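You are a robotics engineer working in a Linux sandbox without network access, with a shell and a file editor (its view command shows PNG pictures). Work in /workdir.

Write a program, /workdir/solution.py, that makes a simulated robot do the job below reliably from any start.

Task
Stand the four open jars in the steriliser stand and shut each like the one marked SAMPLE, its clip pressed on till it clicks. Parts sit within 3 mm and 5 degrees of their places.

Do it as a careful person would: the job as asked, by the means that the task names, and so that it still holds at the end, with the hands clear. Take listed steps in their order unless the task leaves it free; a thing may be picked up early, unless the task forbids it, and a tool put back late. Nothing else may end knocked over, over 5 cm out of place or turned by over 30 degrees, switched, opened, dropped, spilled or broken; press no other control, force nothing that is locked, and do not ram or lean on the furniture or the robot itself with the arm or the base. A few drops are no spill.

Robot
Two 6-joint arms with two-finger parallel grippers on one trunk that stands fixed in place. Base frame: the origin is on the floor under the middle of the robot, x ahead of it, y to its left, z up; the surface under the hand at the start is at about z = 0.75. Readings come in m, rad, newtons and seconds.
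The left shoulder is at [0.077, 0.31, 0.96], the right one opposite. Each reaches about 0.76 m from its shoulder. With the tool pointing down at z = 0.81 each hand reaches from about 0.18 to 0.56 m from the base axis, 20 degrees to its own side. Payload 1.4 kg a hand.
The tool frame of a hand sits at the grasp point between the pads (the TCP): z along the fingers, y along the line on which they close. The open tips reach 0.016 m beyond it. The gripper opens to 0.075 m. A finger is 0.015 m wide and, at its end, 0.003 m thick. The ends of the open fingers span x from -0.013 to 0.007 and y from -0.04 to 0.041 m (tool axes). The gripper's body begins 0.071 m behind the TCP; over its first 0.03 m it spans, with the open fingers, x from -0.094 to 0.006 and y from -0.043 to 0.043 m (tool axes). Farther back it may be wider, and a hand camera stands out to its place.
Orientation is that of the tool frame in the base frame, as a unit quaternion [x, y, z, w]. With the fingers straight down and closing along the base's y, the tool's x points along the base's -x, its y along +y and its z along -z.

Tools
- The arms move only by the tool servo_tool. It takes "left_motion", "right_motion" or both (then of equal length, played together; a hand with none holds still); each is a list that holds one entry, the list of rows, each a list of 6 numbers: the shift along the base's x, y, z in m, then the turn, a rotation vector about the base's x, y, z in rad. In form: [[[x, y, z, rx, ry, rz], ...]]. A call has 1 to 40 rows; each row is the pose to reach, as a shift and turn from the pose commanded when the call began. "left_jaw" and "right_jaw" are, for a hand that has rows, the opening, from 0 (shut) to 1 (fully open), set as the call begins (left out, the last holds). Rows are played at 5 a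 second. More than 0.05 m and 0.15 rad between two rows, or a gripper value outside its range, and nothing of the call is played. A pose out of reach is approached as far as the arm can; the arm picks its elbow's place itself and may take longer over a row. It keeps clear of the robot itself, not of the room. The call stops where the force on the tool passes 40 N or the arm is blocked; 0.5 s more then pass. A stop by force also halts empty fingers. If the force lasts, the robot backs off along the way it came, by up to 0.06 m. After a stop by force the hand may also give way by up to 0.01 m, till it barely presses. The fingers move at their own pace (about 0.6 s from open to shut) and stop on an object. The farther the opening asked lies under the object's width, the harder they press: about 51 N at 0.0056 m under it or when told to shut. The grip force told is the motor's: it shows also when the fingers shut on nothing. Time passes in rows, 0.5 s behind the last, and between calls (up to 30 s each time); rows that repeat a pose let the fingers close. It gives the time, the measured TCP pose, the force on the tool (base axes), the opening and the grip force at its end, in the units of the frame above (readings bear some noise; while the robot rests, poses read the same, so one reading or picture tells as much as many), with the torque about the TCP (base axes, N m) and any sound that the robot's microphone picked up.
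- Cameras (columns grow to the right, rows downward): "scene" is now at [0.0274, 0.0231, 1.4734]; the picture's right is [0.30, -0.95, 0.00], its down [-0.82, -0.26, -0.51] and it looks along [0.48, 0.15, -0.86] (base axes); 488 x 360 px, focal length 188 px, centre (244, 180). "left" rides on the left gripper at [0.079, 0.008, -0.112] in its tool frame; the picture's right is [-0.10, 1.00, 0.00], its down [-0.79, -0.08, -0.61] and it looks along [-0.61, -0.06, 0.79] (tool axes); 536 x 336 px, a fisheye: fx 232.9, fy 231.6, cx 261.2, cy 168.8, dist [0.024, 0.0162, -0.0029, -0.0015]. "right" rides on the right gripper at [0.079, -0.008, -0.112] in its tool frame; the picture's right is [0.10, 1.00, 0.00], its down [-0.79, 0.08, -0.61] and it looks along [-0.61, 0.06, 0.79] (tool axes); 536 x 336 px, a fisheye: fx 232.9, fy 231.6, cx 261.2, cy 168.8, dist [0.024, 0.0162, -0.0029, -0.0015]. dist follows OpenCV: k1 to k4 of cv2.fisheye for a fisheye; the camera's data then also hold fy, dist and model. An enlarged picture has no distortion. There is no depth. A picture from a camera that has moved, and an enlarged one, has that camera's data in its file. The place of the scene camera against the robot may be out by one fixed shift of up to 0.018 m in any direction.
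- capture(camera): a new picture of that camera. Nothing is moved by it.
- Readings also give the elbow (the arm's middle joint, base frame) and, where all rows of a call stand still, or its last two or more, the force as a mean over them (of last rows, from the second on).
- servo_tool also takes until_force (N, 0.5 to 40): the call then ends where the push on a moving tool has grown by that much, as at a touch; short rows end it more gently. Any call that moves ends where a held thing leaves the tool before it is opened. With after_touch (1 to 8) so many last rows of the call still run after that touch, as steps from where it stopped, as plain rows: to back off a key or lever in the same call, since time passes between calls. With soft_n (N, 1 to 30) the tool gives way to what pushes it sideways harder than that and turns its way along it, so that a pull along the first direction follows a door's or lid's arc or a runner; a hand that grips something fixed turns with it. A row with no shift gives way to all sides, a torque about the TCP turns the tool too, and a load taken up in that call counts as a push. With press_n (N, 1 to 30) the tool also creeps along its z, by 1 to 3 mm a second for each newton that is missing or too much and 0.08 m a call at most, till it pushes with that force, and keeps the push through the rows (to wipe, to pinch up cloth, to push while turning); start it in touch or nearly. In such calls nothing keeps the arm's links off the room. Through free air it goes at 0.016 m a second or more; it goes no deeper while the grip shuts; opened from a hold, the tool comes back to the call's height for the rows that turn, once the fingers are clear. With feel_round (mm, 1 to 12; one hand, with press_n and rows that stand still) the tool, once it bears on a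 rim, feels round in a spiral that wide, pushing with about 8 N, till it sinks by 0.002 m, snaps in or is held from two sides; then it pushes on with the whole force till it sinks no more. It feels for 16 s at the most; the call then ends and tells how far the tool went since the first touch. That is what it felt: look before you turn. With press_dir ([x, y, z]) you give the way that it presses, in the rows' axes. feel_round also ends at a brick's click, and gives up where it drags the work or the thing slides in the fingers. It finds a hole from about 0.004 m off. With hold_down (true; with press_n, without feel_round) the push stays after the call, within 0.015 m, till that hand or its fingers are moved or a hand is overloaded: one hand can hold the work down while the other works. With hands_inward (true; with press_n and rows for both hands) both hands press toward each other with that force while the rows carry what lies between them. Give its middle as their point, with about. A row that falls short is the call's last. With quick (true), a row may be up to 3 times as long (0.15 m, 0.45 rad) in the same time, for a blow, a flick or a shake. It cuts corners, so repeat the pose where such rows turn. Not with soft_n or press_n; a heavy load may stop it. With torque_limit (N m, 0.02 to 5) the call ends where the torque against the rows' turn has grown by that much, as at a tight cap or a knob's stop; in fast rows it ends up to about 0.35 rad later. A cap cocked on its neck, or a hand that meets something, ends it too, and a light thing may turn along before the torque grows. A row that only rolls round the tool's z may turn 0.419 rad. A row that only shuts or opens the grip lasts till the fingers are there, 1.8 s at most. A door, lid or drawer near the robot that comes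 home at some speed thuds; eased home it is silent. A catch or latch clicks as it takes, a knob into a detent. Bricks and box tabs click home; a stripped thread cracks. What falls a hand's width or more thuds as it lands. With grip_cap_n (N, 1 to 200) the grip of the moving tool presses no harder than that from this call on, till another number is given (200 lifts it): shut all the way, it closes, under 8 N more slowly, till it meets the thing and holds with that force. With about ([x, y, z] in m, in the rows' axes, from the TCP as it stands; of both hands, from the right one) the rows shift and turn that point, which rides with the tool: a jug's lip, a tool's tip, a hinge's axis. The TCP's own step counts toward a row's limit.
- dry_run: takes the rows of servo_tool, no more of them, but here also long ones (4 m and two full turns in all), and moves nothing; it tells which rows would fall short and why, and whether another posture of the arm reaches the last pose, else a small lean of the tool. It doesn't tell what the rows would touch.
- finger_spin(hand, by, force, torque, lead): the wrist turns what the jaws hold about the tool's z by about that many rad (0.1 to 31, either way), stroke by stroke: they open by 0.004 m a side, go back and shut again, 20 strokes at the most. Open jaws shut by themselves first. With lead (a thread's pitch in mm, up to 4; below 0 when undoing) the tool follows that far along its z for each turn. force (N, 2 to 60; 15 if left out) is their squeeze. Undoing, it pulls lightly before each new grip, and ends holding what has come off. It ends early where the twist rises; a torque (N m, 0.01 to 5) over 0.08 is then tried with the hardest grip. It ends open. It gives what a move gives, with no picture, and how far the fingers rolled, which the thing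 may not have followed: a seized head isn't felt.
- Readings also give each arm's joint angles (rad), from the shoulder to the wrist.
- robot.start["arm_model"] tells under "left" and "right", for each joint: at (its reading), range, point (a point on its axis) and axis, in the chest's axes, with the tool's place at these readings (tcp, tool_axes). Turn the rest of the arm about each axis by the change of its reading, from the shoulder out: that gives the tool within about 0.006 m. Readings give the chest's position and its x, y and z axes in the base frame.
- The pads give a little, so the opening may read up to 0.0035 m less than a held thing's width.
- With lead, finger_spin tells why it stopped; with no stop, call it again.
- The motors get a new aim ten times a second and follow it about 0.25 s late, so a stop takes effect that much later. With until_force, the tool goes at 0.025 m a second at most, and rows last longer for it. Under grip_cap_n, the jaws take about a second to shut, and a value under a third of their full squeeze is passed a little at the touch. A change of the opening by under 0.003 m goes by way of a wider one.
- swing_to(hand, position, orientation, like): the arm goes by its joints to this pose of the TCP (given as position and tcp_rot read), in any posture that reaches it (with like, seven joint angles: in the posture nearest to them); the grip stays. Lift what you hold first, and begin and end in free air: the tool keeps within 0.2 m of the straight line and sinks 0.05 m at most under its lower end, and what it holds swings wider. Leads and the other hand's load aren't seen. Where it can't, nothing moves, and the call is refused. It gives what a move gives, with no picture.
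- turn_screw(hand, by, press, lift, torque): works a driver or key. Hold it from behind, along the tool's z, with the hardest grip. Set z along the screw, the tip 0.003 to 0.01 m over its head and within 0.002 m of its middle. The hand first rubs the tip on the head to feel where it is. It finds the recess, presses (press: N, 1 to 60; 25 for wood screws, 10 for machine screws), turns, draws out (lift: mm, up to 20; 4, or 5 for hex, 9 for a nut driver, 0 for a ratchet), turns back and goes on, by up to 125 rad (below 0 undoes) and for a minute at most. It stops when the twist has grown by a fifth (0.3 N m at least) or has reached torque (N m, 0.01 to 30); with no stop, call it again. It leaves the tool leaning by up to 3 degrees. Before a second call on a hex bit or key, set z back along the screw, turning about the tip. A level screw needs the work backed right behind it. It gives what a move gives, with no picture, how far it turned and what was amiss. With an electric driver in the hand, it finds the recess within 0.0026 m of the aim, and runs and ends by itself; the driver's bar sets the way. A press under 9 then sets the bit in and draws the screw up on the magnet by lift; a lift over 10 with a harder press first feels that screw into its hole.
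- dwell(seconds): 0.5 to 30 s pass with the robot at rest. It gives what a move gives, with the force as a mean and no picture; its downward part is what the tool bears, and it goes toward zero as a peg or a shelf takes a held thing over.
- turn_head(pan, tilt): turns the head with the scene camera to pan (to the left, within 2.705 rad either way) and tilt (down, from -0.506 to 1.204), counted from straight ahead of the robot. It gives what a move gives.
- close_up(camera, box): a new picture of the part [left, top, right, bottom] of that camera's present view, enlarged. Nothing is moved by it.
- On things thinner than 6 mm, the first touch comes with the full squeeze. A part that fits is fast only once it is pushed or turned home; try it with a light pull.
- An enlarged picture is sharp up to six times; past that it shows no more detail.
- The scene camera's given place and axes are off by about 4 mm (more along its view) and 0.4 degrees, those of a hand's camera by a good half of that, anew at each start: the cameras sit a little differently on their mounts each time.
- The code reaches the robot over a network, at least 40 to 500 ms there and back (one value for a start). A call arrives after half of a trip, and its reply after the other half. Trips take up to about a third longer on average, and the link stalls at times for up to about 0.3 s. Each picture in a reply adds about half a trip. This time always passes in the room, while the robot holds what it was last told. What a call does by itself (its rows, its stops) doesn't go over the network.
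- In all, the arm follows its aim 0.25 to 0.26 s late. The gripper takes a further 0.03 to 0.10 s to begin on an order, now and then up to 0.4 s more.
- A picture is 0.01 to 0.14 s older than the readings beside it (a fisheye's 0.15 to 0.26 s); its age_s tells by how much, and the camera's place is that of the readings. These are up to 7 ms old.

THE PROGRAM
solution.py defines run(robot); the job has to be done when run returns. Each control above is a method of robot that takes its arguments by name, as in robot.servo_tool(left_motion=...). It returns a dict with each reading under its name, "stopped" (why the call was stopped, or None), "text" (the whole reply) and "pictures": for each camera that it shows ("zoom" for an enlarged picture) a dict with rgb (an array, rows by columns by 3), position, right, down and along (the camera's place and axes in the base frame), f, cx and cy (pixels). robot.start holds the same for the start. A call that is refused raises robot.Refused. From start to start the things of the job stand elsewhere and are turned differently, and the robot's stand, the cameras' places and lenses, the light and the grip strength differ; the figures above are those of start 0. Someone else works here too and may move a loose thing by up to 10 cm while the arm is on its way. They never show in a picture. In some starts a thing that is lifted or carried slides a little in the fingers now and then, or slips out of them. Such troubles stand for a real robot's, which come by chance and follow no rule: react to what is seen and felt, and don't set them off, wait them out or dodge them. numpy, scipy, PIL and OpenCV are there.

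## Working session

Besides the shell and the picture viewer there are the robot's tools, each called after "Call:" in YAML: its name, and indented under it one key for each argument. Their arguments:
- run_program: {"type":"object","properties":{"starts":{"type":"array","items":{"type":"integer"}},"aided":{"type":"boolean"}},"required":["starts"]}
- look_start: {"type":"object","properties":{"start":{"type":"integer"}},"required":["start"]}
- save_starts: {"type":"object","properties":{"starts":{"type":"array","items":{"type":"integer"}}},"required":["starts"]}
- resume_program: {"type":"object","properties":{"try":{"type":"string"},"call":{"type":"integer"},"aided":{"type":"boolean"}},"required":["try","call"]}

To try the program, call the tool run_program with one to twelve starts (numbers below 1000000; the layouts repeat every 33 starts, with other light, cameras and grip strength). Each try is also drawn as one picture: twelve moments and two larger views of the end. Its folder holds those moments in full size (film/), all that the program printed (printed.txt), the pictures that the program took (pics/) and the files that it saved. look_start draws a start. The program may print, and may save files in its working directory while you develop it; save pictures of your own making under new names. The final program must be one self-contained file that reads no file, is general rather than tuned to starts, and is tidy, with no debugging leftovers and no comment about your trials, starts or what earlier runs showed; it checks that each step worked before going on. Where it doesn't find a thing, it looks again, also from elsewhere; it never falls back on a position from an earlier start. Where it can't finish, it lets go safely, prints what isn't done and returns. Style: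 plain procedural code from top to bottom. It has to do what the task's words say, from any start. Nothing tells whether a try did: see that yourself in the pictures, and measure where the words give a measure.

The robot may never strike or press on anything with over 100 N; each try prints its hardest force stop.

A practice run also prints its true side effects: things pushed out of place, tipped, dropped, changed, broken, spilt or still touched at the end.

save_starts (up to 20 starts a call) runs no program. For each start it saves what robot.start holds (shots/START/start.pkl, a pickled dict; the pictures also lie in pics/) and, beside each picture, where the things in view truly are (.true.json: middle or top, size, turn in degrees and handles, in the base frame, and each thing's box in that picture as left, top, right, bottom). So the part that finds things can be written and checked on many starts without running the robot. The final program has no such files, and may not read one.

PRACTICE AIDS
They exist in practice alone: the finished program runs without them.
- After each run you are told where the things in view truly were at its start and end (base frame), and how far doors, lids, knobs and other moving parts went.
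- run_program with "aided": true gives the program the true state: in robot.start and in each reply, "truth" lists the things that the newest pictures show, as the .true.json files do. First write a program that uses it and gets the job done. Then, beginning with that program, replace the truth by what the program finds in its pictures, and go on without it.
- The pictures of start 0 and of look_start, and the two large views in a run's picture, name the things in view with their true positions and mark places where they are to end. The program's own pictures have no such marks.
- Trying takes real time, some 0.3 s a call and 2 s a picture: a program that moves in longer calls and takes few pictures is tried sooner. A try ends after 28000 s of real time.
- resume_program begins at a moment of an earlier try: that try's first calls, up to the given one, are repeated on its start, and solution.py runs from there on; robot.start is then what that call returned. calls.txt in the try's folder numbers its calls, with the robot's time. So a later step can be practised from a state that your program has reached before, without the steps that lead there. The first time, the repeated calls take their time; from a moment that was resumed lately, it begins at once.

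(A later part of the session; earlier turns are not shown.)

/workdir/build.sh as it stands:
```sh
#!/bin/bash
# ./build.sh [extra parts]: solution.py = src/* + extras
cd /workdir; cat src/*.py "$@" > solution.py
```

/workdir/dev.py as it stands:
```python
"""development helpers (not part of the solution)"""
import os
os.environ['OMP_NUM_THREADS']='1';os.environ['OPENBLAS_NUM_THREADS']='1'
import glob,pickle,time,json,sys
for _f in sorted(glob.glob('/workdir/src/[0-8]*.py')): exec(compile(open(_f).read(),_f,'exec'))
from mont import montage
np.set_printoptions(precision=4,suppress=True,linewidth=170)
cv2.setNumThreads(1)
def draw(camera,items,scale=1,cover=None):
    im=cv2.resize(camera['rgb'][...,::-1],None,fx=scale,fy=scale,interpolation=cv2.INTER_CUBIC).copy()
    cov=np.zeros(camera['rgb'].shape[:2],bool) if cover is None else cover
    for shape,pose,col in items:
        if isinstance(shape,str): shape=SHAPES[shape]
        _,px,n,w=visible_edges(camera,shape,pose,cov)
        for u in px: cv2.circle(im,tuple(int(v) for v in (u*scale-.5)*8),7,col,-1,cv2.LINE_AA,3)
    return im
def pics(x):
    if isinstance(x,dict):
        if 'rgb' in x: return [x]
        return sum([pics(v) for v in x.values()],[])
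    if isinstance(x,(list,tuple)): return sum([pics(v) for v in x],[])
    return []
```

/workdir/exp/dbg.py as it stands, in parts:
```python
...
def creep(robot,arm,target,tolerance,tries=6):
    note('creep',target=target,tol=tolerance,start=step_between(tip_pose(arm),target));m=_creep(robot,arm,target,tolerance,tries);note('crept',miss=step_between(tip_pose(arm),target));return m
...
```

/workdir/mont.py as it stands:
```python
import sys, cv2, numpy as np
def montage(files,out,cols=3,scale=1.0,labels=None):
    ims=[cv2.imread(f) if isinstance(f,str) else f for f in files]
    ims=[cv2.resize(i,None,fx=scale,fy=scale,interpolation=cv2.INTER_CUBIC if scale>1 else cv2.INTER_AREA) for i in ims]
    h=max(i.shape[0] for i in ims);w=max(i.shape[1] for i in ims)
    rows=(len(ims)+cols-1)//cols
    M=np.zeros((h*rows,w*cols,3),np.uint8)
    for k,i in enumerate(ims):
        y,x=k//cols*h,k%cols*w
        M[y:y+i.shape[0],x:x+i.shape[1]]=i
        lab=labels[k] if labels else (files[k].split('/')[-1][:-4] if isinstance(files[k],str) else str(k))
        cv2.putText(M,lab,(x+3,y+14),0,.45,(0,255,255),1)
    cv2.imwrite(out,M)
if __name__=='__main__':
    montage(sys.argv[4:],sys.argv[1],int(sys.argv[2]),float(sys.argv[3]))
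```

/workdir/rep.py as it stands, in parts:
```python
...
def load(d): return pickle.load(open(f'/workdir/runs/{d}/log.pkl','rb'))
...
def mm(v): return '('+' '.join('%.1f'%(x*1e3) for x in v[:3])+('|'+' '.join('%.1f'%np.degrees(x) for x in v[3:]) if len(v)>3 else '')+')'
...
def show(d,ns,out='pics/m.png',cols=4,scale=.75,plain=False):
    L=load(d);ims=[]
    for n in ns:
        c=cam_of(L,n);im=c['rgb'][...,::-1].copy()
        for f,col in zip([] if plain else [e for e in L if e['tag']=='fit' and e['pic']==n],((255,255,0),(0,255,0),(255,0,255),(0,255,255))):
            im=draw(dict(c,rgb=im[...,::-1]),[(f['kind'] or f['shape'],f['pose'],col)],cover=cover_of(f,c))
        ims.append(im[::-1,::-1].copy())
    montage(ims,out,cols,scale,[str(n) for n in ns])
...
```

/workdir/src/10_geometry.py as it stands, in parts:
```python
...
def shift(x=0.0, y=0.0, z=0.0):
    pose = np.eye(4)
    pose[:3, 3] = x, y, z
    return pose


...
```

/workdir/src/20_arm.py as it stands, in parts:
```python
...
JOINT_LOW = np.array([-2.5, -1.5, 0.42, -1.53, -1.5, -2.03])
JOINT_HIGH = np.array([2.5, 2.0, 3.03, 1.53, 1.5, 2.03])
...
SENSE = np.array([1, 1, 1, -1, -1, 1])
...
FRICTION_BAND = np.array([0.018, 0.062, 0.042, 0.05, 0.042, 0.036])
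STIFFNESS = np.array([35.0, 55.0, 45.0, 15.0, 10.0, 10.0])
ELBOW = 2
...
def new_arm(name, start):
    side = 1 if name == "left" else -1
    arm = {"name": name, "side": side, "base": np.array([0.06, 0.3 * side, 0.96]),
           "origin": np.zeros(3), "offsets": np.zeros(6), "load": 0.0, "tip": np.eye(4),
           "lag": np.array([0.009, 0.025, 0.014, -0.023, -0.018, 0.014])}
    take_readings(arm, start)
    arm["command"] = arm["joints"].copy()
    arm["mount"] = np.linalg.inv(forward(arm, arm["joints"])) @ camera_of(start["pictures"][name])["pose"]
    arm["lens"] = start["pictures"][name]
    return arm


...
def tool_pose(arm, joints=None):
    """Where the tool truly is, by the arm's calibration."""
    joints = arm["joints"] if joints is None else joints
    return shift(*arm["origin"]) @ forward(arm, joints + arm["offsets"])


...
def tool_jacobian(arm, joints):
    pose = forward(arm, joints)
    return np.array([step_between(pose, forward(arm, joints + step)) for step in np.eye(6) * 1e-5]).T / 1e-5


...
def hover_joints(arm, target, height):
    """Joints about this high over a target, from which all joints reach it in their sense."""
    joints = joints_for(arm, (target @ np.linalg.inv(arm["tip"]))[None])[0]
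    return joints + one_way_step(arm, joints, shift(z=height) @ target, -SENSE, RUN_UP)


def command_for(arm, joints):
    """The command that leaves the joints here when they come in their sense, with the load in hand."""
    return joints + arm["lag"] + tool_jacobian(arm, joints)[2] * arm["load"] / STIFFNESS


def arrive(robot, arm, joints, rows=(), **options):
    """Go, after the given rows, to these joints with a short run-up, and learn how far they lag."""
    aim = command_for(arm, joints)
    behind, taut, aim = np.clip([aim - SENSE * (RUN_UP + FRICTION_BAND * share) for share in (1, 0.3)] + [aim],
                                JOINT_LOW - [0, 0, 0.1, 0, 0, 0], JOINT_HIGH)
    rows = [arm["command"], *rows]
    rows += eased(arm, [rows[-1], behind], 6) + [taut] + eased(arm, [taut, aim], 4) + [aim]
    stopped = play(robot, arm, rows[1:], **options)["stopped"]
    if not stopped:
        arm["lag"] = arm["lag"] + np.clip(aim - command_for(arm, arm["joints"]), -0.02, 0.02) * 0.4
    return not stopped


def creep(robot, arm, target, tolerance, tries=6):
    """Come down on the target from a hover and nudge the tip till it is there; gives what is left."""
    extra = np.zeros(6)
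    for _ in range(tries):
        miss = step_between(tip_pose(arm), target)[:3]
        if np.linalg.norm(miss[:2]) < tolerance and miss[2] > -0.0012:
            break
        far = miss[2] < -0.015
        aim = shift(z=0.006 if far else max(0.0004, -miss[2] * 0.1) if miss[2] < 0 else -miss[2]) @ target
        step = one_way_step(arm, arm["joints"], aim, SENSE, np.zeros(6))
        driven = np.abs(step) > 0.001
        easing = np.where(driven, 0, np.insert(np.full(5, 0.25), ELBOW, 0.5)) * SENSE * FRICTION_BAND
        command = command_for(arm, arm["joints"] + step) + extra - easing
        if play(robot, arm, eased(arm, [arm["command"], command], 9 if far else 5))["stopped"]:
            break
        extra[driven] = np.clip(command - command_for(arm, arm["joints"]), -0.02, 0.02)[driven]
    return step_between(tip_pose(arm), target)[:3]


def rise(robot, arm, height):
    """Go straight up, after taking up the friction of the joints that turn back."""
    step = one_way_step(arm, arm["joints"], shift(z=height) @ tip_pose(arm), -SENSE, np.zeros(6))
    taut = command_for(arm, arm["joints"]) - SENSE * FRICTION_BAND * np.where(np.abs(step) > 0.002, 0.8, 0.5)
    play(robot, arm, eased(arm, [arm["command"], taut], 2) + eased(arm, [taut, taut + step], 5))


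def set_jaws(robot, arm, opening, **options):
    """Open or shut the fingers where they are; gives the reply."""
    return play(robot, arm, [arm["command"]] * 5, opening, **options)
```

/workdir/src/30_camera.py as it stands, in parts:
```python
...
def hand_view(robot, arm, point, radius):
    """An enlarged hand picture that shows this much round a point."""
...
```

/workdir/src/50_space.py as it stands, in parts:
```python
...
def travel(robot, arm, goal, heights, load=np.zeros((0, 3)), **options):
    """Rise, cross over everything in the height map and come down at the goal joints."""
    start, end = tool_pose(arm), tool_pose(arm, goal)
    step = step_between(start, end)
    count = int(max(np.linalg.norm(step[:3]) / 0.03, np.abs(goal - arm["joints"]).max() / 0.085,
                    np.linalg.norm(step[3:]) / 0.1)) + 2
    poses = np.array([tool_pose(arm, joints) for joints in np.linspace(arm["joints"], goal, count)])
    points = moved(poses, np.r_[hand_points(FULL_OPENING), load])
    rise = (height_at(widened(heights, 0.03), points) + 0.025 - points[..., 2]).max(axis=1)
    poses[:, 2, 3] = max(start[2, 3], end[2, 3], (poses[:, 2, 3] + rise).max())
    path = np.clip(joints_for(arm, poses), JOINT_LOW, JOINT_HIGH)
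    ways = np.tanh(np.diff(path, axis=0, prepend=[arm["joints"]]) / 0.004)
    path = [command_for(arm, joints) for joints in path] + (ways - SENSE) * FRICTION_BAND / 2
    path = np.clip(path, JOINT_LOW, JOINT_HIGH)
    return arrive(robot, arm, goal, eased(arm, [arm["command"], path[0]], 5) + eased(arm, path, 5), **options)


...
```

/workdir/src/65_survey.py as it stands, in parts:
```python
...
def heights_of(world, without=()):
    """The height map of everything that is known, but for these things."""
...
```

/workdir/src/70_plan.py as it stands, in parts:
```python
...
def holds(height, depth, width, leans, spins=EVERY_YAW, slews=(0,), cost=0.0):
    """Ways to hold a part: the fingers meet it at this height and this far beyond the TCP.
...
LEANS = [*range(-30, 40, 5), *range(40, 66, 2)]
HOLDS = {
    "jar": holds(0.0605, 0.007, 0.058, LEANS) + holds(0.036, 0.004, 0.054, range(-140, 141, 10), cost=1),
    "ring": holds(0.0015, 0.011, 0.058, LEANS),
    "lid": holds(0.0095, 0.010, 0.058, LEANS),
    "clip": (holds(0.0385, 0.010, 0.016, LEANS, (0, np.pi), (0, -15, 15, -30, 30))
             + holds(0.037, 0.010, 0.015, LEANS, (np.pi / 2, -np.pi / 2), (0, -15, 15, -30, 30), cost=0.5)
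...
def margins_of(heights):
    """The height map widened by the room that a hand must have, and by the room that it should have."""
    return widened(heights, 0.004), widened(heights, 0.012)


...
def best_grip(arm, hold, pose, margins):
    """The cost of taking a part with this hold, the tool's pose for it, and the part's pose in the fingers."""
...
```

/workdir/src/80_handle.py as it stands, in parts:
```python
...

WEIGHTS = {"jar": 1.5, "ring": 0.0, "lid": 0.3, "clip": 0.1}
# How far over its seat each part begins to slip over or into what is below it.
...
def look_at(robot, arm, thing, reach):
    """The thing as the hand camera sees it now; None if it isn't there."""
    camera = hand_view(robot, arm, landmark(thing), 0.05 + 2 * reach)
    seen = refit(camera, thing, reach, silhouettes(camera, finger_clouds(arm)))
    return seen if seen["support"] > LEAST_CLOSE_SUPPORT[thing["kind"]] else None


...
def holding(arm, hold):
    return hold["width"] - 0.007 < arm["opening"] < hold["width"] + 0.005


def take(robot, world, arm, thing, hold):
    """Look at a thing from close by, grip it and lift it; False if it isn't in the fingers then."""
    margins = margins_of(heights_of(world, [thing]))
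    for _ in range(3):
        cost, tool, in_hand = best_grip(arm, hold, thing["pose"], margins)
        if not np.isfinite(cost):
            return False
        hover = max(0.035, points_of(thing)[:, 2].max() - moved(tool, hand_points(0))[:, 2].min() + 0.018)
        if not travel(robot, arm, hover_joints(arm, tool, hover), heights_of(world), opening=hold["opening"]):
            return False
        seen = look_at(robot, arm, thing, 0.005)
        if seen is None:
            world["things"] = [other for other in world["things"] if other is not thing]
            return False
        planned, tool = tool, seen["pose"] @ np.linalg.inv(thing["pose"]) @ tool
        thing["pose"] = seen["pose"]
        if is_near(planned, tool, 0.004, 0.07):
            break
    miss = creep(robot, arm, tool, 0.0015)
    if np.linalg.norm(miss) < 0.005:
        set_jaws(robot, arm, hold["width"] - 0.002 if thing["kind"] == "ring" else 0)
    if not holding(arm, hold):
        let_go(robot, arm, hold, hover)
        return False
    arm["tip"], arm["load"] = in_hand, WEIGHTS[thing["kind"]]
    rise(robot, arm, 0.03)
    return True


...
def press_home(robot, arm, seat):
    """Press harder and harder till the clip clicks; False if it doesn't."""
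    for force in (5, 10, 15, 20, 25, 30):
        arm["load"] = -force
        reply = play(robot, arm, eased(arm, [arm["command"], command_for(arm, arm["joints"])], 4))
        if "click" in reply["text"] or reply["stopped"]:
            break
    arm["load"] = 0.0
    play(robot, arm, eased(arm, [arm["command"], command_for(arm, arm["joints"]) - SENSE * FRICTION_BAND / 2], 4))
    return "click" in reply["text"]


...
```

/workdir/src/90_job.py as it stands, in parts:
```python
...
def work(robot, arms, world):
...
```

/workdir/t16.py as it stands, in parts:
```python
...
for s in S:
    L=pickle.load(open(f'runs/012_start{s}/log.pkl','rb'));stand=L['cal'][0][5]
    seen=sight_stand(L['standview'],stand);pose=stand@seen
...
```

```bash
cd /workdir && python3 rep.py 015_start3
```

```text
  fit13 mount_by_fingertips None 0.92 (-0.7 0.0 -2.7|0.0 0.0 0.0)
  fit25 mount_by_fingertips None 0.93 (-1.9 1.2 0.6|0.0 0.0 0.0)

#0 n41 t119 jar left 0° [344. 295. 761.]->[365. 167. 765.] SEAT cost 0.0 cpu 0
  fit43 refit jar 0.56 (-0.8 1.4 0.1|0.8 -0.6 2.0)
  creep (-2.5 -0.1 -39.4) (-2.2 0.4 -6.7) (-0.3 -0.9 -2.5) (1.4 -0.0 1.6) rot [ 0.3 -1.8 -0.2]
  took True 57.0
  fit50 held_part jar 0.55 (2.8 -1.7 1.9|-0.8 -1.6 0.0)
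  fit50 stack_axis cup 0.46 (-0.9 0.1 0.3|0.0 0.0 0.0)
  creep (-3.9 1.3 -17.7) (1.8 -0.4 -4.7) (-1.8 1.1 -1.8) (-1.1 0.5 -0.5) (0.1 -0.2 1.9) rot [ 1.2  2.4 -0. ]
  creep (0.1 -0.2 -20.1) (-1.3 0.4 -7.6) (0.8 -0.3 1.0) rot [0.6 1.  0. ]
  creep (0.8 -0.3 -3.0) (0.5 -0.1 -1.9) (0.4 0.0 -1.8) rot [0.6 1.  0. ]
  fit61 refit jar 0.51 (-2.1 0.6 0.7|1.0 1.4 1.1)
  put True (361.9 168.1 766.9)

#1 n68 t172 ring left 0° [354. 486. 776.]->[362. 168. 830.] SEAT cost 0.0 cpu 0
  fit70 refit ring 0.86 (-2.8 1.9 0.5|0.8 0.6 -0.2)
  creep (-1.6 2.2 -35.5) (-0.6 -0.7 -6.6) (0.1 0.2 -0.7) rot [ 0.1 -0.1 -0.2]
  took True 56.0
  fit76 held_part ring 0.31 (-1.0 0.5 0.6|0.9 2.9 0.5)
  creep (1.0 -0.0 -21.8) (-1.1 0.5 -7.1) (1.4 -0.9 0.7) (-0.3 0.2 1.1) rot [0.5 1.  0.1]
  creep (-0.3 0.2 -8.4) (-0.5 0.5 -1.3) (-0.5 -0.2 -0.6) rot [ 0.2  0.3 -0. ]
  creep (-0.5 -0.2 -4.6) (-0.3 0.7 -4.3) (-0.8 0.1 -4.2) rot [ 0.2  0.1 -0.1]
  fit86 refit ring 0.38 (-0.8 2.5 -1.1|-0.7 6.3 0.1)
  put False (362.6 168.0 832.7)

#2 n93 t220 ring left 0° [429. 486. 776.]->[362. 168. 830.] SEAT cost 0.0 cpu 0
  fit95 refit ring 0.85 (-2.7 2.0 0.0|0.8 0.2 -0.1)
  creep (-3.8 2.1 -37.3) (-0.9 0.7 -7.2) (-2.1 -2.8 -2.5) (-0.9 -0.8 2.7) rot [ 0.4 -0.3 -0.9]
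  took True 56.0
  fit102 held_part ring 0.34 (-0.9 0.5 -0.5|0.7 2.5 0.6)
  creep (0.7 0.8 -22.4) (-1.7 0.1 -7.2) (1.3 0.4 0.4) (0.7 -0.2 0.6) rot [ 0.4  0.4 -0.4]
  creep (0.7 -0.2 -8.9) (1.5 -0.3 -3.2) (1.4 -0.4 -3.1) (1.3 -0.3 -2.8) (1.2 -0.2 -2.7) rot [ 0.1 -0.1 -0.5]
  creep (1.2 -0.2 -6.7) (1.1 -0.3 -6.8) (-0.1 -0.7 -6.3) rot [-0.5 -0.6 -0.4]
  fit114 refit ring 0.83 (0.7 -2.0 -3.7|-0.2 -0.1 -3.3)
  put True (362.6 166.8 831.1)

#3 n121 t274 lid left 5° [256. -84. 761.]->[362. 168. 832.] SEAT cost 0.1 cpu 0
  fit124 refit lid 0.78 (-0.1 -1.7 4.8|-1.2 -0.6 0.1)
  fit126 refit lid 0.77 (-0.2 -0.0 -1.1|0.1 0.1 0.1)
  creep (-0.7 1.0 -38.2) (-0.8 1.4 -9.0) (0.7 -0.5 1.1) rot [-0.2 -0.2 -0.1]
  took True 56.9
  fit132 held_part lid 0.64 (0.4 -0.4 2.0|-0.1 0.0 0.0)
  fit132 stack_axis None 0.53 (2.8 -1.9 0.6|0.0 0.0 0.0)
  creep (3.2 -2.4 -26.6) (0.9 -0.2 -4.3) (0.1 -0.5 -0.5) rot [ 0.7  1.1 -0.3]
  creep (0.1 -0.5 -7.0) (-0.3 0.8 0.4) rot [ 0.5  0.7 -0.1]
  creep (-0.3 0.8 -3.6) (-0.6 -0.2 -1.1) rot [ 0.4  0.4 -0.3]
  fit139 refit lid 0.73 (-0.8 -0.9 0.8|0.5 0.3 -0.1)
  put True (364.5 165.5 834.0)

#4 n146 t327 clip left 5° [344. -86. 762.]->[362. 168. 819.] SEAT cost 0.5 cpu 0
  fit149 refit clip 0.59 (-0.6 -1.2 1.7|0.4 1.1 0.6)
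  creep (2.8 -3.1 -34.2) (0.7 -0.5 -7.2) (-3.3 2.2 -3.9) (-3.7 5.6 -1.0) (-5.5 7.8 -0.4) (-8.0 11.3 -2.1) (-8.3 11.7 -1.8) rot [ 3.5  1.9 -0.5]
  took False 35.9
```

```bash
cd /workdir && python3 -c "
from rep import *
show('015_start3',[50,61,70,76,86,102,114,132,139,149],cols=4,scale=.72)"
```

```text
(no output)
```

View /workdir/pics/m.png

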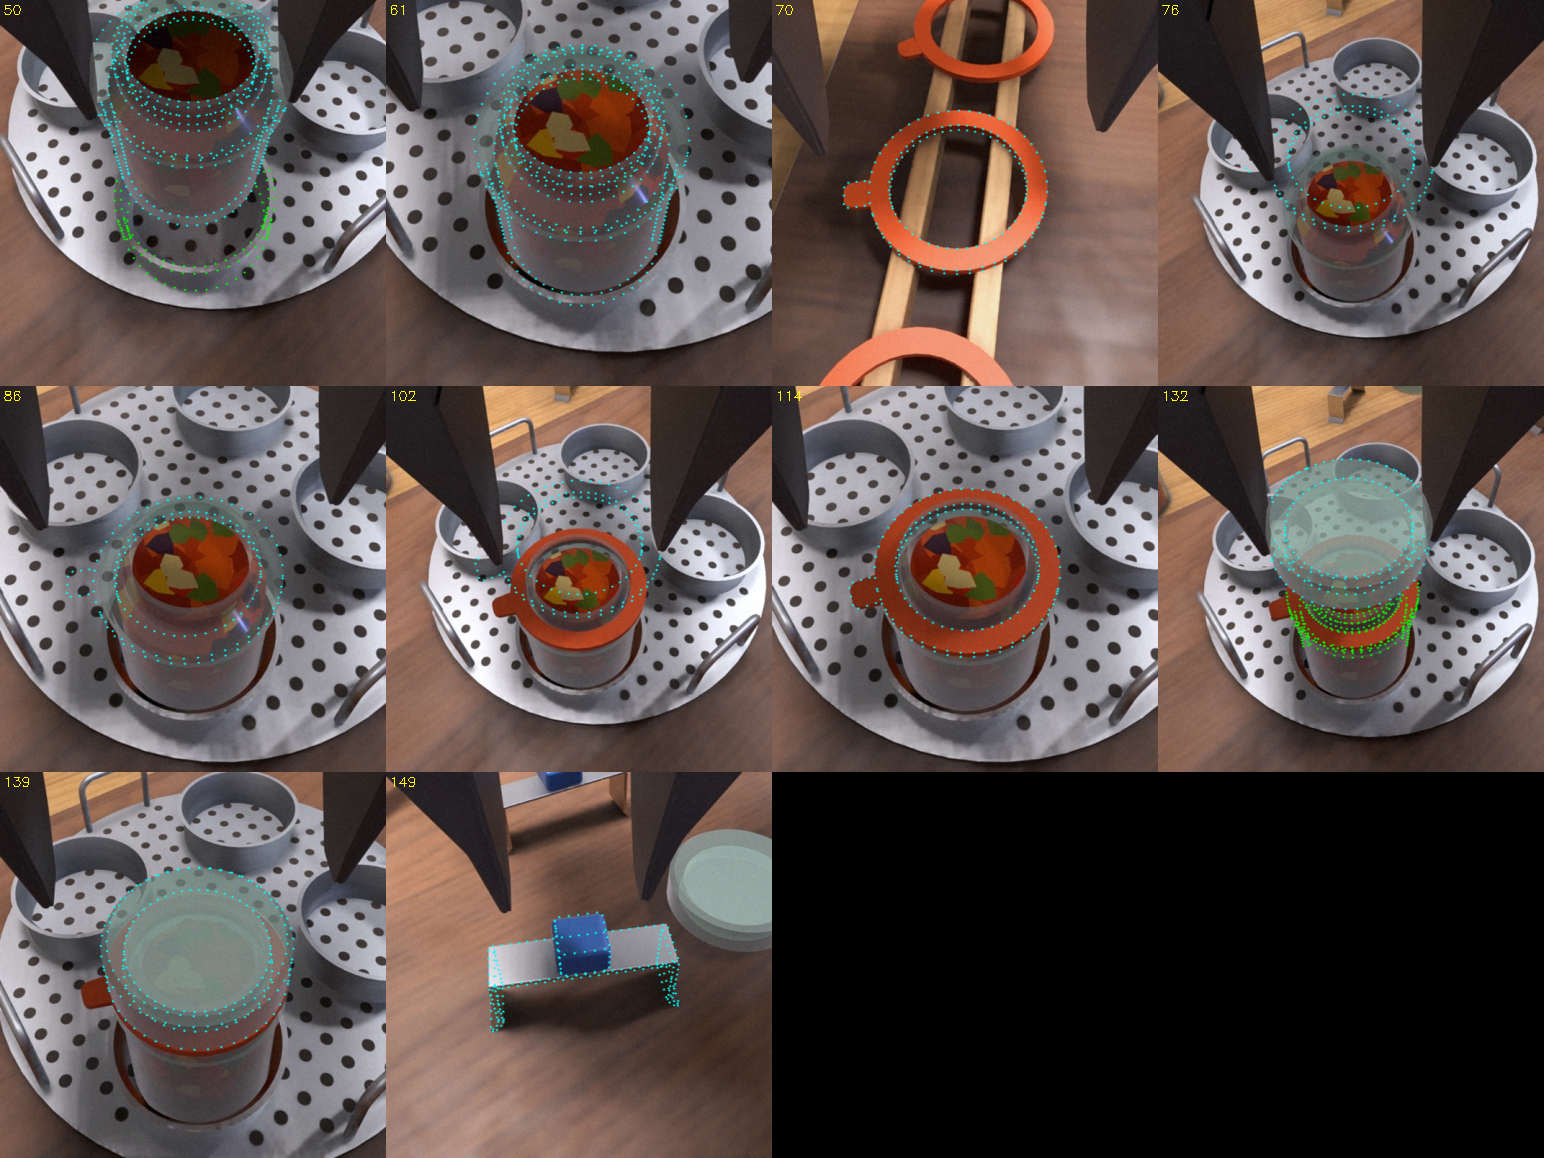

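```bash
cd /workdir && cat > /tmp/v.py <<'E'
import sys; sys.path.insert(0,'/workdir')
from rep import *
L=load('015_start3');prev=None
for e in L:
    if e['tag']=='play':
        if prev is not None and (e['n']>146 and e['n']<158 or 43<e['n']<60): print(e['n'],e['by'],'dq',((e['joints']-prev['joints'])*1e3).round(),'lag',(e['lag']*1e3).round(), e['joints'].round(2) if e['by']=='arrive' else '')
        prev=e
print([(e['n'],e['r']['left_finger_force'],e['r']['left_contact_force']) for e in L if e['tag']=='call' and 70<e['n']<77])
E
python3 /tmp/v.py; cat > mkresume.py <<'E'
"""mkresume.py RUN K : exp/state.py holds the state before move K"""
from rep import *
import base64
e=[e for e in load(sys.argv[1]) if e['tag']=='state'][int(sys.argv[2])]
open('/workdir/exp/state.py','w').write('STATE=%r\n'%base64.b64encode(zlib.compress(e['state']))+'''def resumed(robot):
    arms,world=pickle.loads(zlib.decompress(base64.b64decode(STATE)));return arms,world
def main(robot): work(robot,*resumed(robot))
''');print('call',e['n'])
E
python3 mkresume.py 015_start3 1
cat > exp/r1.py <<'E'
def main(robot):
    arms,world=resumed(robot);a=arms[0]
    rings=sorted([t for t in world['things'] if t['kind']=='ring'],key=lambda t:t['pose'][0,3])
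    th=rings[1];hold=[h for h in HOLDS['ring']][6]
    cost,tool,ih=best_grip(a,hold,th['pose'],margins_of(heights_of(world,[th])))
    travel(robot,a,hover_joints(a,tool,.035),heights_of(world),opening=.075)
    seen=look_at(robot,a,th,.005);tool=seen['pose']@np.linalg.inv(th['pose'])@tool
    print(creep(robot,a,shift(z=-.002)@tool,.0015))
    for w in (.055,.051,.046,.036):
        r=set_jaws(robot,a,w);print(w,r['left_gripper_width'],r['left_finger_force']);hand_view(robot,a,tool_pose(a)[:3,3],.06)
    set_jaws(robot,a,.053);rise(robot,a,.03);hand_view(robot,a,tool_pose(a)[:3,3],.06)
    r=robot.dwell(seconds=10);hand_view(robot,a,tool_pose(a)[:3,3],.06)
    r=set_jaws(robot,a,0,grip_cap_n=1);print('cap',r['left_gripper_width'],r['left_finger_force']);r=set_jaws(robot,a,0);print('cap',r['left_gripper_width'],r['left_finger_force']);hand_view(robot,a,tool_pose(a)[:3,3],.06)
    print(r['text'])
E
./build.sh exp/dbg.py exp/state.py exp/r1.py
```

```text
44 creep dq [ 10. 117.  -0. -51.  -4.  59.] lag [  9.  22.  -6. -16. -20.   9.] 
45 creep dq [ 4. 16. -0. -0.  1. -0.] lag [  6.  28.  -5. -19. -10.   0.] 
46 creep dq [ 0. 17. -1. -0. -7. -1.] lag [  1.  18.  -4. -23. -18.   1.] 
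47 set_jaws dq [-0.  0. -0. -0. -0.  0.] lag [  2.  18.  -4. -22. -18.   1.] 
48 rise dq [  -3. -105.    1.   55.    2.   -0.] lag [  2. -37. -12.  32.  -3.  -8.] 
49 arrive dq [-423.  112. -235.   80.   17. -168.] lag [  5.  15.  -0.  -9. -17.  11.] [-0.45  0.4   1.77  0.93 -0.02 -0.08]
51 creep dq [ 10.  42.  -1.  -2. -15.  19.] lag [  9.   7. -14. -18. -21.  10.] 
52 creep dq [  4.   7.   0. -17.  -5.  -2.] lag [  7.  13. -16. -12. -18.   4.] 
53 creep dq [-0.  4.  0.  0.  2.  2.] lag [  9.  16. -16.  -0.  -9.  12.] 
54 creep dq [ 0.  8. -1.  1.  0. -0.] lag [  5.  10. -15.  -1.  -7.  15.] 
55 creep dq [  0.  37.  -0. -26.   0.  -0.] lag [  2.  17. -15. -12. -10.   2.] 
56 creep dq [-1. 26.  0. -9. -0.  0.] lag [  3.  12. -15. -11. -10.   2.] 
57 creep dq [-0.  3. -0. -3. -0.  0.] lag [  3.  16. -15. -18.  -9.   2.] 
58 creep dq [-0.  1. -1.  0. -0.  0.] lag [  3.  20. -14. -22.  -9.   2.] 
59 set_jaws dq [ 1.  0. -0. -2. -2. -0.] lag [  2.  20. -14. -19.  -8.   2.] 
148 arrive dq [-1920.  1045.  -927.  -233.    79.   461.] lag [  8.  30.  -5. -17. -21.  12.] [-0.93  0.99  0.89  1.17  0.05  0.5 ]
150 creep dq [ 16.  66. -14. -30. -38.  28.] lag [  8.  18.  -2. -34. -23.  15.] 
151 creep dq [  5.  11.  -9. -15.  -4.   0.] lag [  5.  21.  -7. -29. -21.  16.] 
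152 creep dq [ -0.   9.  -5. -12.  -8.   2.] lag [  1.  22. -11.  -5. -21.   5.] 
153 creep dq [  0.   9. -15.   0.  -1.  -0.] lag [  1.  18.  -1. -17.  -9.   7.] 
154 creep dq [ -0.   6. -18.  -1.  -0.   0.] lag [  1.  19.   2. -16. -10.   7.] 
155 creep dq [ 0.  0.  0. -3.  0.  2.] lag [  1.  31. -17. -14. -10.   5.] 
156 set_jaws dq [ 0.  1. -1.  1.  0. -0.] lag [  1.  30. -15. -15. -10.   5.] 
157 rise dq [ -3. -55.  -5.  44.   2.  -2.] lag [  0. -44. -11.  17.  -2.  -3.] 
[(71, 0.1, [-4.1, -3.0, 3.0]), (72, 0.0, [-3.9, -3.7, 3.0]), (73, 0.6, [-4.0, -2.1, 3.5]), (74, 0.0, [2.6, 1.0, -4.1]), (75, 0.1, [-0.4, -0.7, 2.6])]
call 68
```

```bash
cd /workdir && cat > t22.py <<'E'
from dev import *
rows=[]
for s in (0,2,4,6,8,10,13,16,19,22,23,29):
    L=pickle.load(open(f'runs/012_start{s}/log.pkl','rb'))
    for name,cam,q,c,seen,st in L['cal']: rows.append((s,name,q,c-q))
pickle.dump(rows,open('pics/lags.pkl','wb'))
a={'base':np.array([.06,.3,.96])}
Q=np.array([r[2] for r in rows]);Y=np.array([r[3] for r in rows])*1e3
Jz=np.array([tool_jacobian(a,q)[2] for q in Q])
print(len(Q),'mean',Y.mean(0).round(1),'sd',Y.std(0).round(1))
sh,el,pt=Q[:,1],Q[:,2],Q[:,3]
F={'up':np.sin(sh),'fore':np.cos(sh+el-np.pi/2),'hand':np.sin(sh+el+pt-np.pi),'lev2':Jz[:,1],'lev3':Jz[:,2],'lev4':Jz[:,3],'q2':sh,'q3':el,'q4':pt}
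for j in range(6):
    print('J',j,' '.join('%s %.2f'%(k,np.corrcoef(v,Y[:,j])[0,1]) for k,v in F.items()))
for j in (1,2,3):
    X=np.c_[np.ones(len(Q)),Jz[:,j]];b=np.linalg.lstsq(X,Y[:,j],rcond=None)[0];r=Y[:,j]-X@b
    g=[np.mean([r[i] for i in range(len(r)) if rows[i][0]==s and rows[i][1]==n]) for s in (0,2,4,6,8,10,13,16,19,22,23,29) for n in ('left','right')]
    print(j,b,'res',r.std().round(1),'per arm sd',np.std(g).round(1),'range',Jz[:,j].min().round(2),Jz[:,j].max().round(2))
import matplotlib;matplotlib.use('Agg');import matplotlib.pyplot as P
f,ax=P.subplots(1,3,figsize=(13,3.5))
for j in (1,2,3): ax[j-1].scatter(Jz[:,j],Y[:,j],c=Q[:,2],s=12)
P.savefig('pics/m.png',dpi=80)
E
python3 t22.py
```

```text
144 mean [  7.5  19.   11.5 -20.5 -17.5  13.7] sd [2.9 5.6 7.9 6.  3.3 3.8]
J 0 up -0.24 fore -0.19 hand -0.11 lev2 0.24 lev3 -0.10 lev4 -0.10 q2 -0.23 q3 0.23 q4 -0.17
J 1 up 0.61 fore 0.50 hand 0.31 lev2 -0.58 lev3 0.33 lev4 0.34 q2 0.60 q3 -0.57 q4 0.43
J 2 up -0.04 fore -0.04 hand -0.08 lev2 0.02 lev3 -0.06 lev4 -0.06 q2 -0.04 q3 0.04 q4 -0.06
J 3 up 0.18 fore 0.16 hand 0.17 lev2 -0.13 lev3 0.18 lev4 0.18 q2 0.17 q3 -0.17 q4 0.17
J 4 up 0.16 fore 0.10 hand 0.10 lev2 -0.14 lev3 0.10 lev4 0.10 q2 0.16 q3 -0.14 q4 0.11
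J 5 up 0.18 fore 0.19 hand 0.12 lev2 -0.17 lev3 0.11 lev4 0.11 q2 0.18 q3 -0.19 q4 0.17
1 [  1.7409 -45.1704] res 4.6 per arm sd 2.2 range -0.49 -0.24
2 [  7.0874 -15.2342] res 7.9 per arm sd 3.6 range -0.37 -0.21
3 [-19.0525  30.9378] res 5.9 per arm sd 3.3 range -0.13 0.04Traceback (most recent call last):
  File "/workdir/t22.py", line 19, in <module>
    import matplotlib;matplotlib.use('Agg');import matplotlib.pyplot as P
    ^^^^^^^^^^^^^^^^^
ModuleNotFoundError: No module named 'matplotlib'
```

Call:
resume_program:
  try: "015_start3"
  call: 68
  aided: true

```text
start 3: the program ran to its end; ended at 216 s after 21 calls; force stops 0; side effects: none; picture: runs/016_start3/film.png
truly, at the start (base frame, m): steriliser stand middle [0.406, 0.11, 0.783], turned -90.0 degrees; ratatouille jar middle [0.337, 0.285, 0.799], turned -94.0 degrees; orange rubber ring middle [0.274, 0.474, 0.777], turned 90.0 degrees; glass jar lid middle [0.342, -0.177, 0.769], turned -173.0 degrees; ratatouille jar middle [0.241, 0.288, 0.799], turned -6.0 degrees; orange rubber ring middle [0.348, 0.475, 0.777], turned 105.0 degrees; glass jar lid middle [0.249, -0.093, 0.769], turned 110.0 degrees; ratatouille jar middle [0.578, 0.218, 0.787], turned -115.0 degrees; orange rubber ring middle [0.422, 0.475, 0.777], turned 120.0 degrees; glass jar lid middle [0.581, -0.105, 0.757], turned 142.0 degrees; ratatouille jar middle [0.222, 0.121, 0.799], turned 28.0 degrees; orange rubber ring middle [0.496, 0.475, 0.777], turned 135.0 degrees; glass jar lid middle [0.578, -0.206, 0.757], turned 180.0 degrees; steel spring clip middle [0.497, -0.071, 0.783], turned 119.0 degrees; steel spring clip middle [0.423, -0.138, 0.783], turned 82.0 degrees; steel spring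 clip middle [0.591, -0.013, 0.771], turned 121.0 degrees
truly, at the end (base frame, m): steriliser stand middle [0.406, 0.11, 0.783], turned -90.0 degrees; ratatouille jar middle [0.357, 0.158, 0.803], turned -126.0 degrees; orange rubber ring middle [0.274, 0.476, 0.777], turned 91.0 degrees; glass jar lid middle [0.342, -0.177, 0.769], turned -173.0 degrees; ratatouille jar middle [0.241, 0.288, 0.799], turned -6.0 degrees; orange rubber ring middle [0.352, 0.477, 0.777], turned 102.0 degrees; glass jar lid middle [0.249, -0.093, 0.769], turned 110.0 degrees; ratatouille jar middle [0.578, 0.218, 0.787], turned -115.0 degrees; orange rubber ring middle [0.422, 0.478, 0.777], turned 122.0 degrees; glass jar lid middle [0.581, -0.105, 0.757], turned 142.0 degrees; ratatouille jar middle [0.222, 0.121, 0.799], turned 28.0 degrees; orange rubber ring middle [0.496, 0.48, 0.777], turned 135.0 degrees; glass jar lid middle [0.578, -0.206, 0.757], turned 180.0 degrees; steel spring clip middle [0.497, -0.071, 0.783], turned 119.0 degrees; steel spring clip middle [0.423, -0.138, 0.783], turned 82.0 degrees; steel spring clip middle [0.591, -0.013, 0.771], turned 121.0 degrees
[-0.00098333 -0.00044761 -0.00046714]
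0.055 0.0551 1.0
0.051 0.0542 0.0
0.046 0.046 1.5
0.036 0.038 10.1
cap 0.0 29.9
cap 0.0 29.4
time_s: 215.5
left_position: [0.3516, 0.4763, 0.8175]
left_tcp_rot: [-0.142, 0.99, -0.006, 0.018]
left_contact_force: [3.7, 1.7, -3.2]
left_mean force: [3.31, 1.9, -3.59]
left_torque: [0.04, -0.08, 0.06]
left_gripper_width: 0.0
left_finger_force: 29.4
left_joint angles: [-0.525, 0.548, 0.0, 1.785, 0.777, 1.545, -0.239]
left_elbow: [0.1962, 0.3791, 1.185]
right_position: [0.1811, -0.4808, 0.9982]
right_tcp_rot: [0.471, 0.882, 0.016, -0.018]
right_contact_force: [-1.1, 0.2, 0.5]
right_mean force: [-0.78, 0.87, 0.68]
right_torque: [0.15, -0.03, -0.04]
right_gripper_width: 0.075
right_finger_force: 0.0
right_joint angles: [-0.988, 0.003, 0.0, 1.759, 1.426, 1.559, -0.005]
right_elbow: [0.0718, -0.318, 1.224]
left joints allow a turn about the tool's z of: [1.745, -2.443]
chest position: [-0.0001, -0.0, 0.9599]
chest axes: [[1.0, 0.0, 0.0], [0.0, 1.0, 0.0], [0.0, 0.0, 1.0]]
head pan, tilt: [0.002, 1.03]
```

```bash
cd /workdir && python3 -c "
from rep import *
L=load('016_start3');ns=[e['n'] for e in L if e['tag']=='pic'];print(ns)
for e in L:
    if e['tag']=='play': print(e['n'],e['by'],mm(e['tip'][:3,3]),e['opening'])
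show('016_start3',ns,cols=4,scale=.72,plain=True)"
```

```text
[2, 7, 9, 11, 13, 16, 18, 21]
1 arrive (352.9 484.3 823.8) 0.075
3 creep (350.4 487.2 792.0) 0.075
4 creep (352.8 487.9 789.0) 0.075
5 creep (352.8 487.8 787.3) 0.075
6 set_jaws (353.1 487.5 787.2) 0.0551
8 set_jaws (353.1 487.7 787.2) 0.0542
10 set_jaws (353.2 487.7 787.1) 0.046
12 set_jaws (353.3 487.9 787.1) 0.038
14 set_jaws (353.6 487.8 787.1) 0.053
15 rise (353.7 487.4 815.7) 0.053
19 set_jaws (354.7 488.0 817.6) 0.0
20 set_jaws (354.8 488.3 817.9) 0.0
```

View /workdir/pics/m.png

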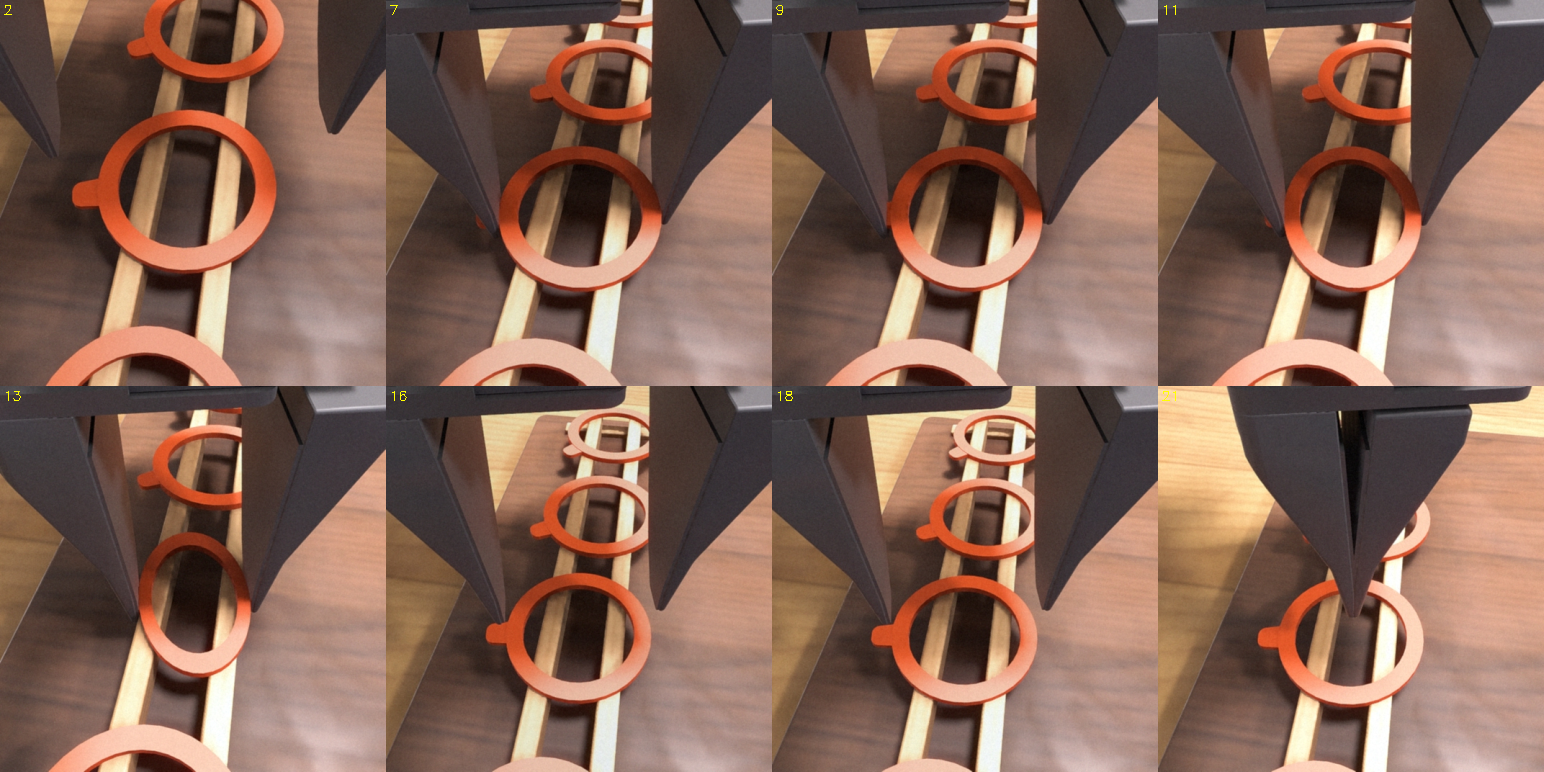

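```bash
cd /workdir && python3 - <<'E'
p='src/20_arm.py';s=open(p).read()
s=s.replace('''"lag": np.array([0.009, 0.025, 0.014, -0.023, -0.018, 0.014])}''','''"lag": np.array([0.008, 0.003, 0.008, -0.021, -0.018, 0.014])}''')
s=s.replace('''STIFFNESS = ''','''LAG_PER_LEVER = np.array([0, 0.045, 0.015, 0, 0, 0])
STIFFNESS = ''')
a=s.index('def command_for');b=s.index('def arrive')
s=s[:a]+'''def command_for(arm, joints, drive=1.0):
    """The command that leaves the joints here, with the load in hand. A joint's drive is 1 where it comes
    in its sense, -1 where it comes against it, and 0 where it is to stay slack."""
    levers = tool_jacobian(arm, joints)[2]
    return joints + levers * arm["load"] / STIFFNESS + drive * (arm["lag"] - levers * LAG_PER_LEVER)


'''+s[b:]
s=s.replace('''        easing = np.where(driven, 0, np.insert(np.full(5, 0.25), ELBOW, 0.5)) * SENSE * FRICTION_BAND
        command = command_for(arm, arm["joints"] + step) + extra - easing
''','''        drive = np.where(driven, 1, np.insert(np.full(5, 0.4), ELBOW, 0))
        command = command_for(arm, arm["joints"] + step, drive) + extra * driven
''')
s=s.replace('''    taut = command_for(arm, arm["joints"]) - SENSE * FRICTION_BAND * np.where(np.abs(step) > 0.002, 0.8, 0.5)
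''','''    taut = command_for(arm, arm["joints"], np.where(np.abs(step) > 0.002, -1, 0))
''')
open(p,'w').write(s)
p='src/50_space.py';s=open(p).read()
s=s.replace('''    path = [command_for(arm, joints) for joints in path] + (ways - SENSE) * FRICTION_BAND / 2
    path = np.clip(path, JOINT_LOW, JOINT_HIGH)
''','''    path = np.clip([command_for(arm, joints, way * SENSE) for joints, way in zip(path, ways)], JOINT_LOW, JOINT_HIGH)
''')
open(p,'w').write(s)
p='src/80_handle.py';s=open(p).read()
s=s.replace('''hold["width"] - 0.002 if thing["kind"] == "ring" else 0''','''RING_PINCH[0] if thing["kind"] == "ring" else 0''')
s=s.replace('''    return hold["width"] - 0.007 <''','''    return hold["width"] - 0.012 <''')
s=s.replace('''command_for(arm, arm["joints"]) - SENSE * FRICTION_BAND / 2''','''command_for(arm, arm["joints"], 0)''')
s=s.replace('''WEIGHTS = {''','''RING_PINCH = [0.053]
WEIGHTS = {''',1)
open(p,'w').write(s)
p='src/70_plan.py';s=open(p).read()
s=s.replace('"ring": holds(0.0015, 0.011, 0.058, LEANS)','"ring": holds(0.0015, 0.007, 0.058, LEANS)')
open(p,'w').write(s)
E
cat > exp/r2.py <<'E'
_take2=take;_P=[.054,.052,.050,.047]
def take(robot,world,arm,thing,hold):
    if thing['kind']=='ring': RING_PINCH[0]=_P[0];_P.append(_P.pop(0))
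    r=_take2(robot,world,arm,thing,hold)
    if r and thing['kind']=='ring': hand_view(robot,arm,tool_pose(arm)[:3,3],.06)
    return r
_let_go=let_go
def let_go(robot,arm,hold,height):
    hand_view(robot,arm,tool_pose(arm)[:3,3],.06);_let_go(robot,arm,hold,height)
LIMIT['moves']=15
E
./build.sh exp/dbg.py exp/r2.py; python3 -c "import solution"
```

```text
(no output)
```

Call:
run_program:
  starts: [18,20]

```text
start 18: the program ran to its end; ended at 829 s after 418 calls; force stops 0; side effects: none; picture: runs/017_start18/film.png
truly, at the start (base frame, m): steriliser stand middle [0.41, 0.11, 0.783], turned -90.0 degrees; ratatouille jar middle [0.32, 0.285, 0.799], turned -90.0 degrees; orange rubber ring middle [0.279, 0.475, 0.777], turned 90.0 degrees; glass jar lid middle [0.287, -0.233, 0.769], turned 84.0 degrees; ratatouille jar middle [0.32, 0.38, 0.799], turned -25.0 degrees; orange rubber ring middle [0.353, 0.475, 0.777], turned 105.0 degrees; glass jar lid middle [0.241, -0.107, 0.769], turned 22.0 degrees; ratatouille jar middle [0.498, 0.278, 0.799], turned 128.0 degrees; orange rubber ring middle [0.427, 0.475, 0.777], turned 120.0 degrees; glass jar lid middle [0.499, -0.104, 0.769], turned -54.0 degrees; ratatouille jar middle [0.225, 0.241, 0.799], turned -8.0 degrees; orange rubber ring middle [0.501, 0.475, 0.777], turned 135.0 degrees; glass jar lid middle [0.396, -0.057, 0.769], turned -152.0 degrees; steel spring clip middle [0.279, 0.085, 0.783], turned 91.0 degrees; steel spring clip middle [0.581, -0.201, 0.771], turned 141.0 degrees; steel spring clip middle [0.481, -0.193, 0.783], turned -12.0 degrees
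truly, at the end (base frame, m): steriliser stand middle [0.411, 0.11, 0.783], turned -90.0 degrees; ratatouille jar middle [0.364, 0.062, 0.803], turned -121.0 degrees; orange rubber ring middle [0.279, 0.475, 0.777], turned 90.0 degrees; glass jar lid middle [0.287, -0.233, 0.769], turned 84.0 degrees; ratatouille jar middle [0.459, 0.158, 0.803], turned -56.0 degrees; orange rubber ring middle [0.353, 0.475, 0.777], turned 105.0 degrees; glass jar lid middle [0.241, -0.107, 0.769], turned 21.0 degrees; ratatouille jar middle [0.458, 0.061, 0.803], turned 96.0 degrees; orange rubber ring middle [0.418, 0.473, 0.777], turned 118.0 degrees; glass jar lid middle [0.499, -0.104, 0.769], turned -54.0 degrees; ratatouille jar middle [0.363, 0.158, 0.803], turned -7.0 degrees; orange rubber ring middle [0.503, 0.476, 0.777], turned 143.0 degrees; glass jar lid middle [0.396, -0.057, 0.769], turned -153.0 degrees; steel spring clip middle [0.279, 0.085, 0.783], turned 91.0 degrees; steel spring clip middle [0.581, -0.201, 0.771], turned 141.0 degrees; steel spring clip middle [0.481, -0.193, 0.783], turned -12.0 degrees

start 20: the program ran to its end; ended at 809 s after 382 calls; force stops 0; side effects: none; picture: runs/017_start20/film.png
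truly, at the start (base frame, m): steriliser stand middle [0.505, 0.045, 0.783], turned -91.0 degrees; ratatouille jar middle [0.321, 0.23, 0.799], turned -103.0 degrees; orange rubber ring middle [0.381, 0.412, 0.777], turned 89.0 degrees; glass jar lid middle [0.354, -0.172, 0.769], turned -103.0 degrees; ratatouille jar middle [0.417, 0.213, 0.799], turned -4.0 degrees; orange rubber ring middle [0.455, 0.411, 0.777], turned 104.0 degrees; glass jar lid middle [0.32, -0.308, 0.769], turned -137.0 degrees; ratatouille jar middle [0.683, 0.238, 0.787], turned 114.0 degrees; orange rubber ring middle [0.529, 0.409, 0.777], turned 119.0 degrees; glass jar lid middle [0.317, 0.01, 0.769], turned -77.0 degrees; ratatouille jar middle [0.497, 0.246, 0.799], turned 84.0 degrees; orange rubber ring middle [0.603, 0.408, 0.777], turned 134.0 degrees; glass jar lid middle [0.628, -0.141, 0.769], turned -103.0 degrees; steel spring clip middle [0.519, -0.215, 0.783], turned -41.0 degrees; steel spring clip middle [0.458, -0.206, 0.783], turned 78.0 degrees; steel spring clip middle [0.693, -0.237, 0.771], turned 69.0 degrees
truly, at the end (base frame, m): steriliser stand middle [0.506, 0.045, 0.783], turned -91.0 degrees; ratatouille jar middle [0.457, -0.003, 0.803], turned -134.0 degrees; orange rubber ring middle [0.381, 0.412, 0.777], turned 89.0 degrees; glass jar lid middle [0.354, -0.172, 0.769], turned -103.0 degrees; ratatouille jar middle [0.555, 0.092, 0.803], turned -18.0 degrees; orange rubber ring middle [0.455, 0.411, 0.777], turned 104.0 degrees; glass jar lid middle [0.32, -0.308, 0.769], turned -137.0 degrees; ratatouille jar middle [0.46, 0.093, 0.803], turned 83.0 degrees; orange rubber ring middle [0.517, 0.407, 0.777], turned 118.0 degrees; glass jar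 lid middle [0.317, 0.01, 0.769], turned -77.0 degrees; ratatouille jar middle [0.552, -0.005, 0.803], turned 32.0 degrees; orange rubber ring middle [0.602, 0.407, 0.777], turned 142.0 degrees; glass jar lid middle [0.628, -0.141, 0.769], turned -103.0 degrees; steel spring clip middle [0.519, -0.215, 0.783], turned -41.0 degrees; steel spring clip middle [0.458, -0.206, 0.783], turned 78.0 degrees; steel spring clip middle [0.693, -0.237, 0.771], turned 69.0 degrees
```

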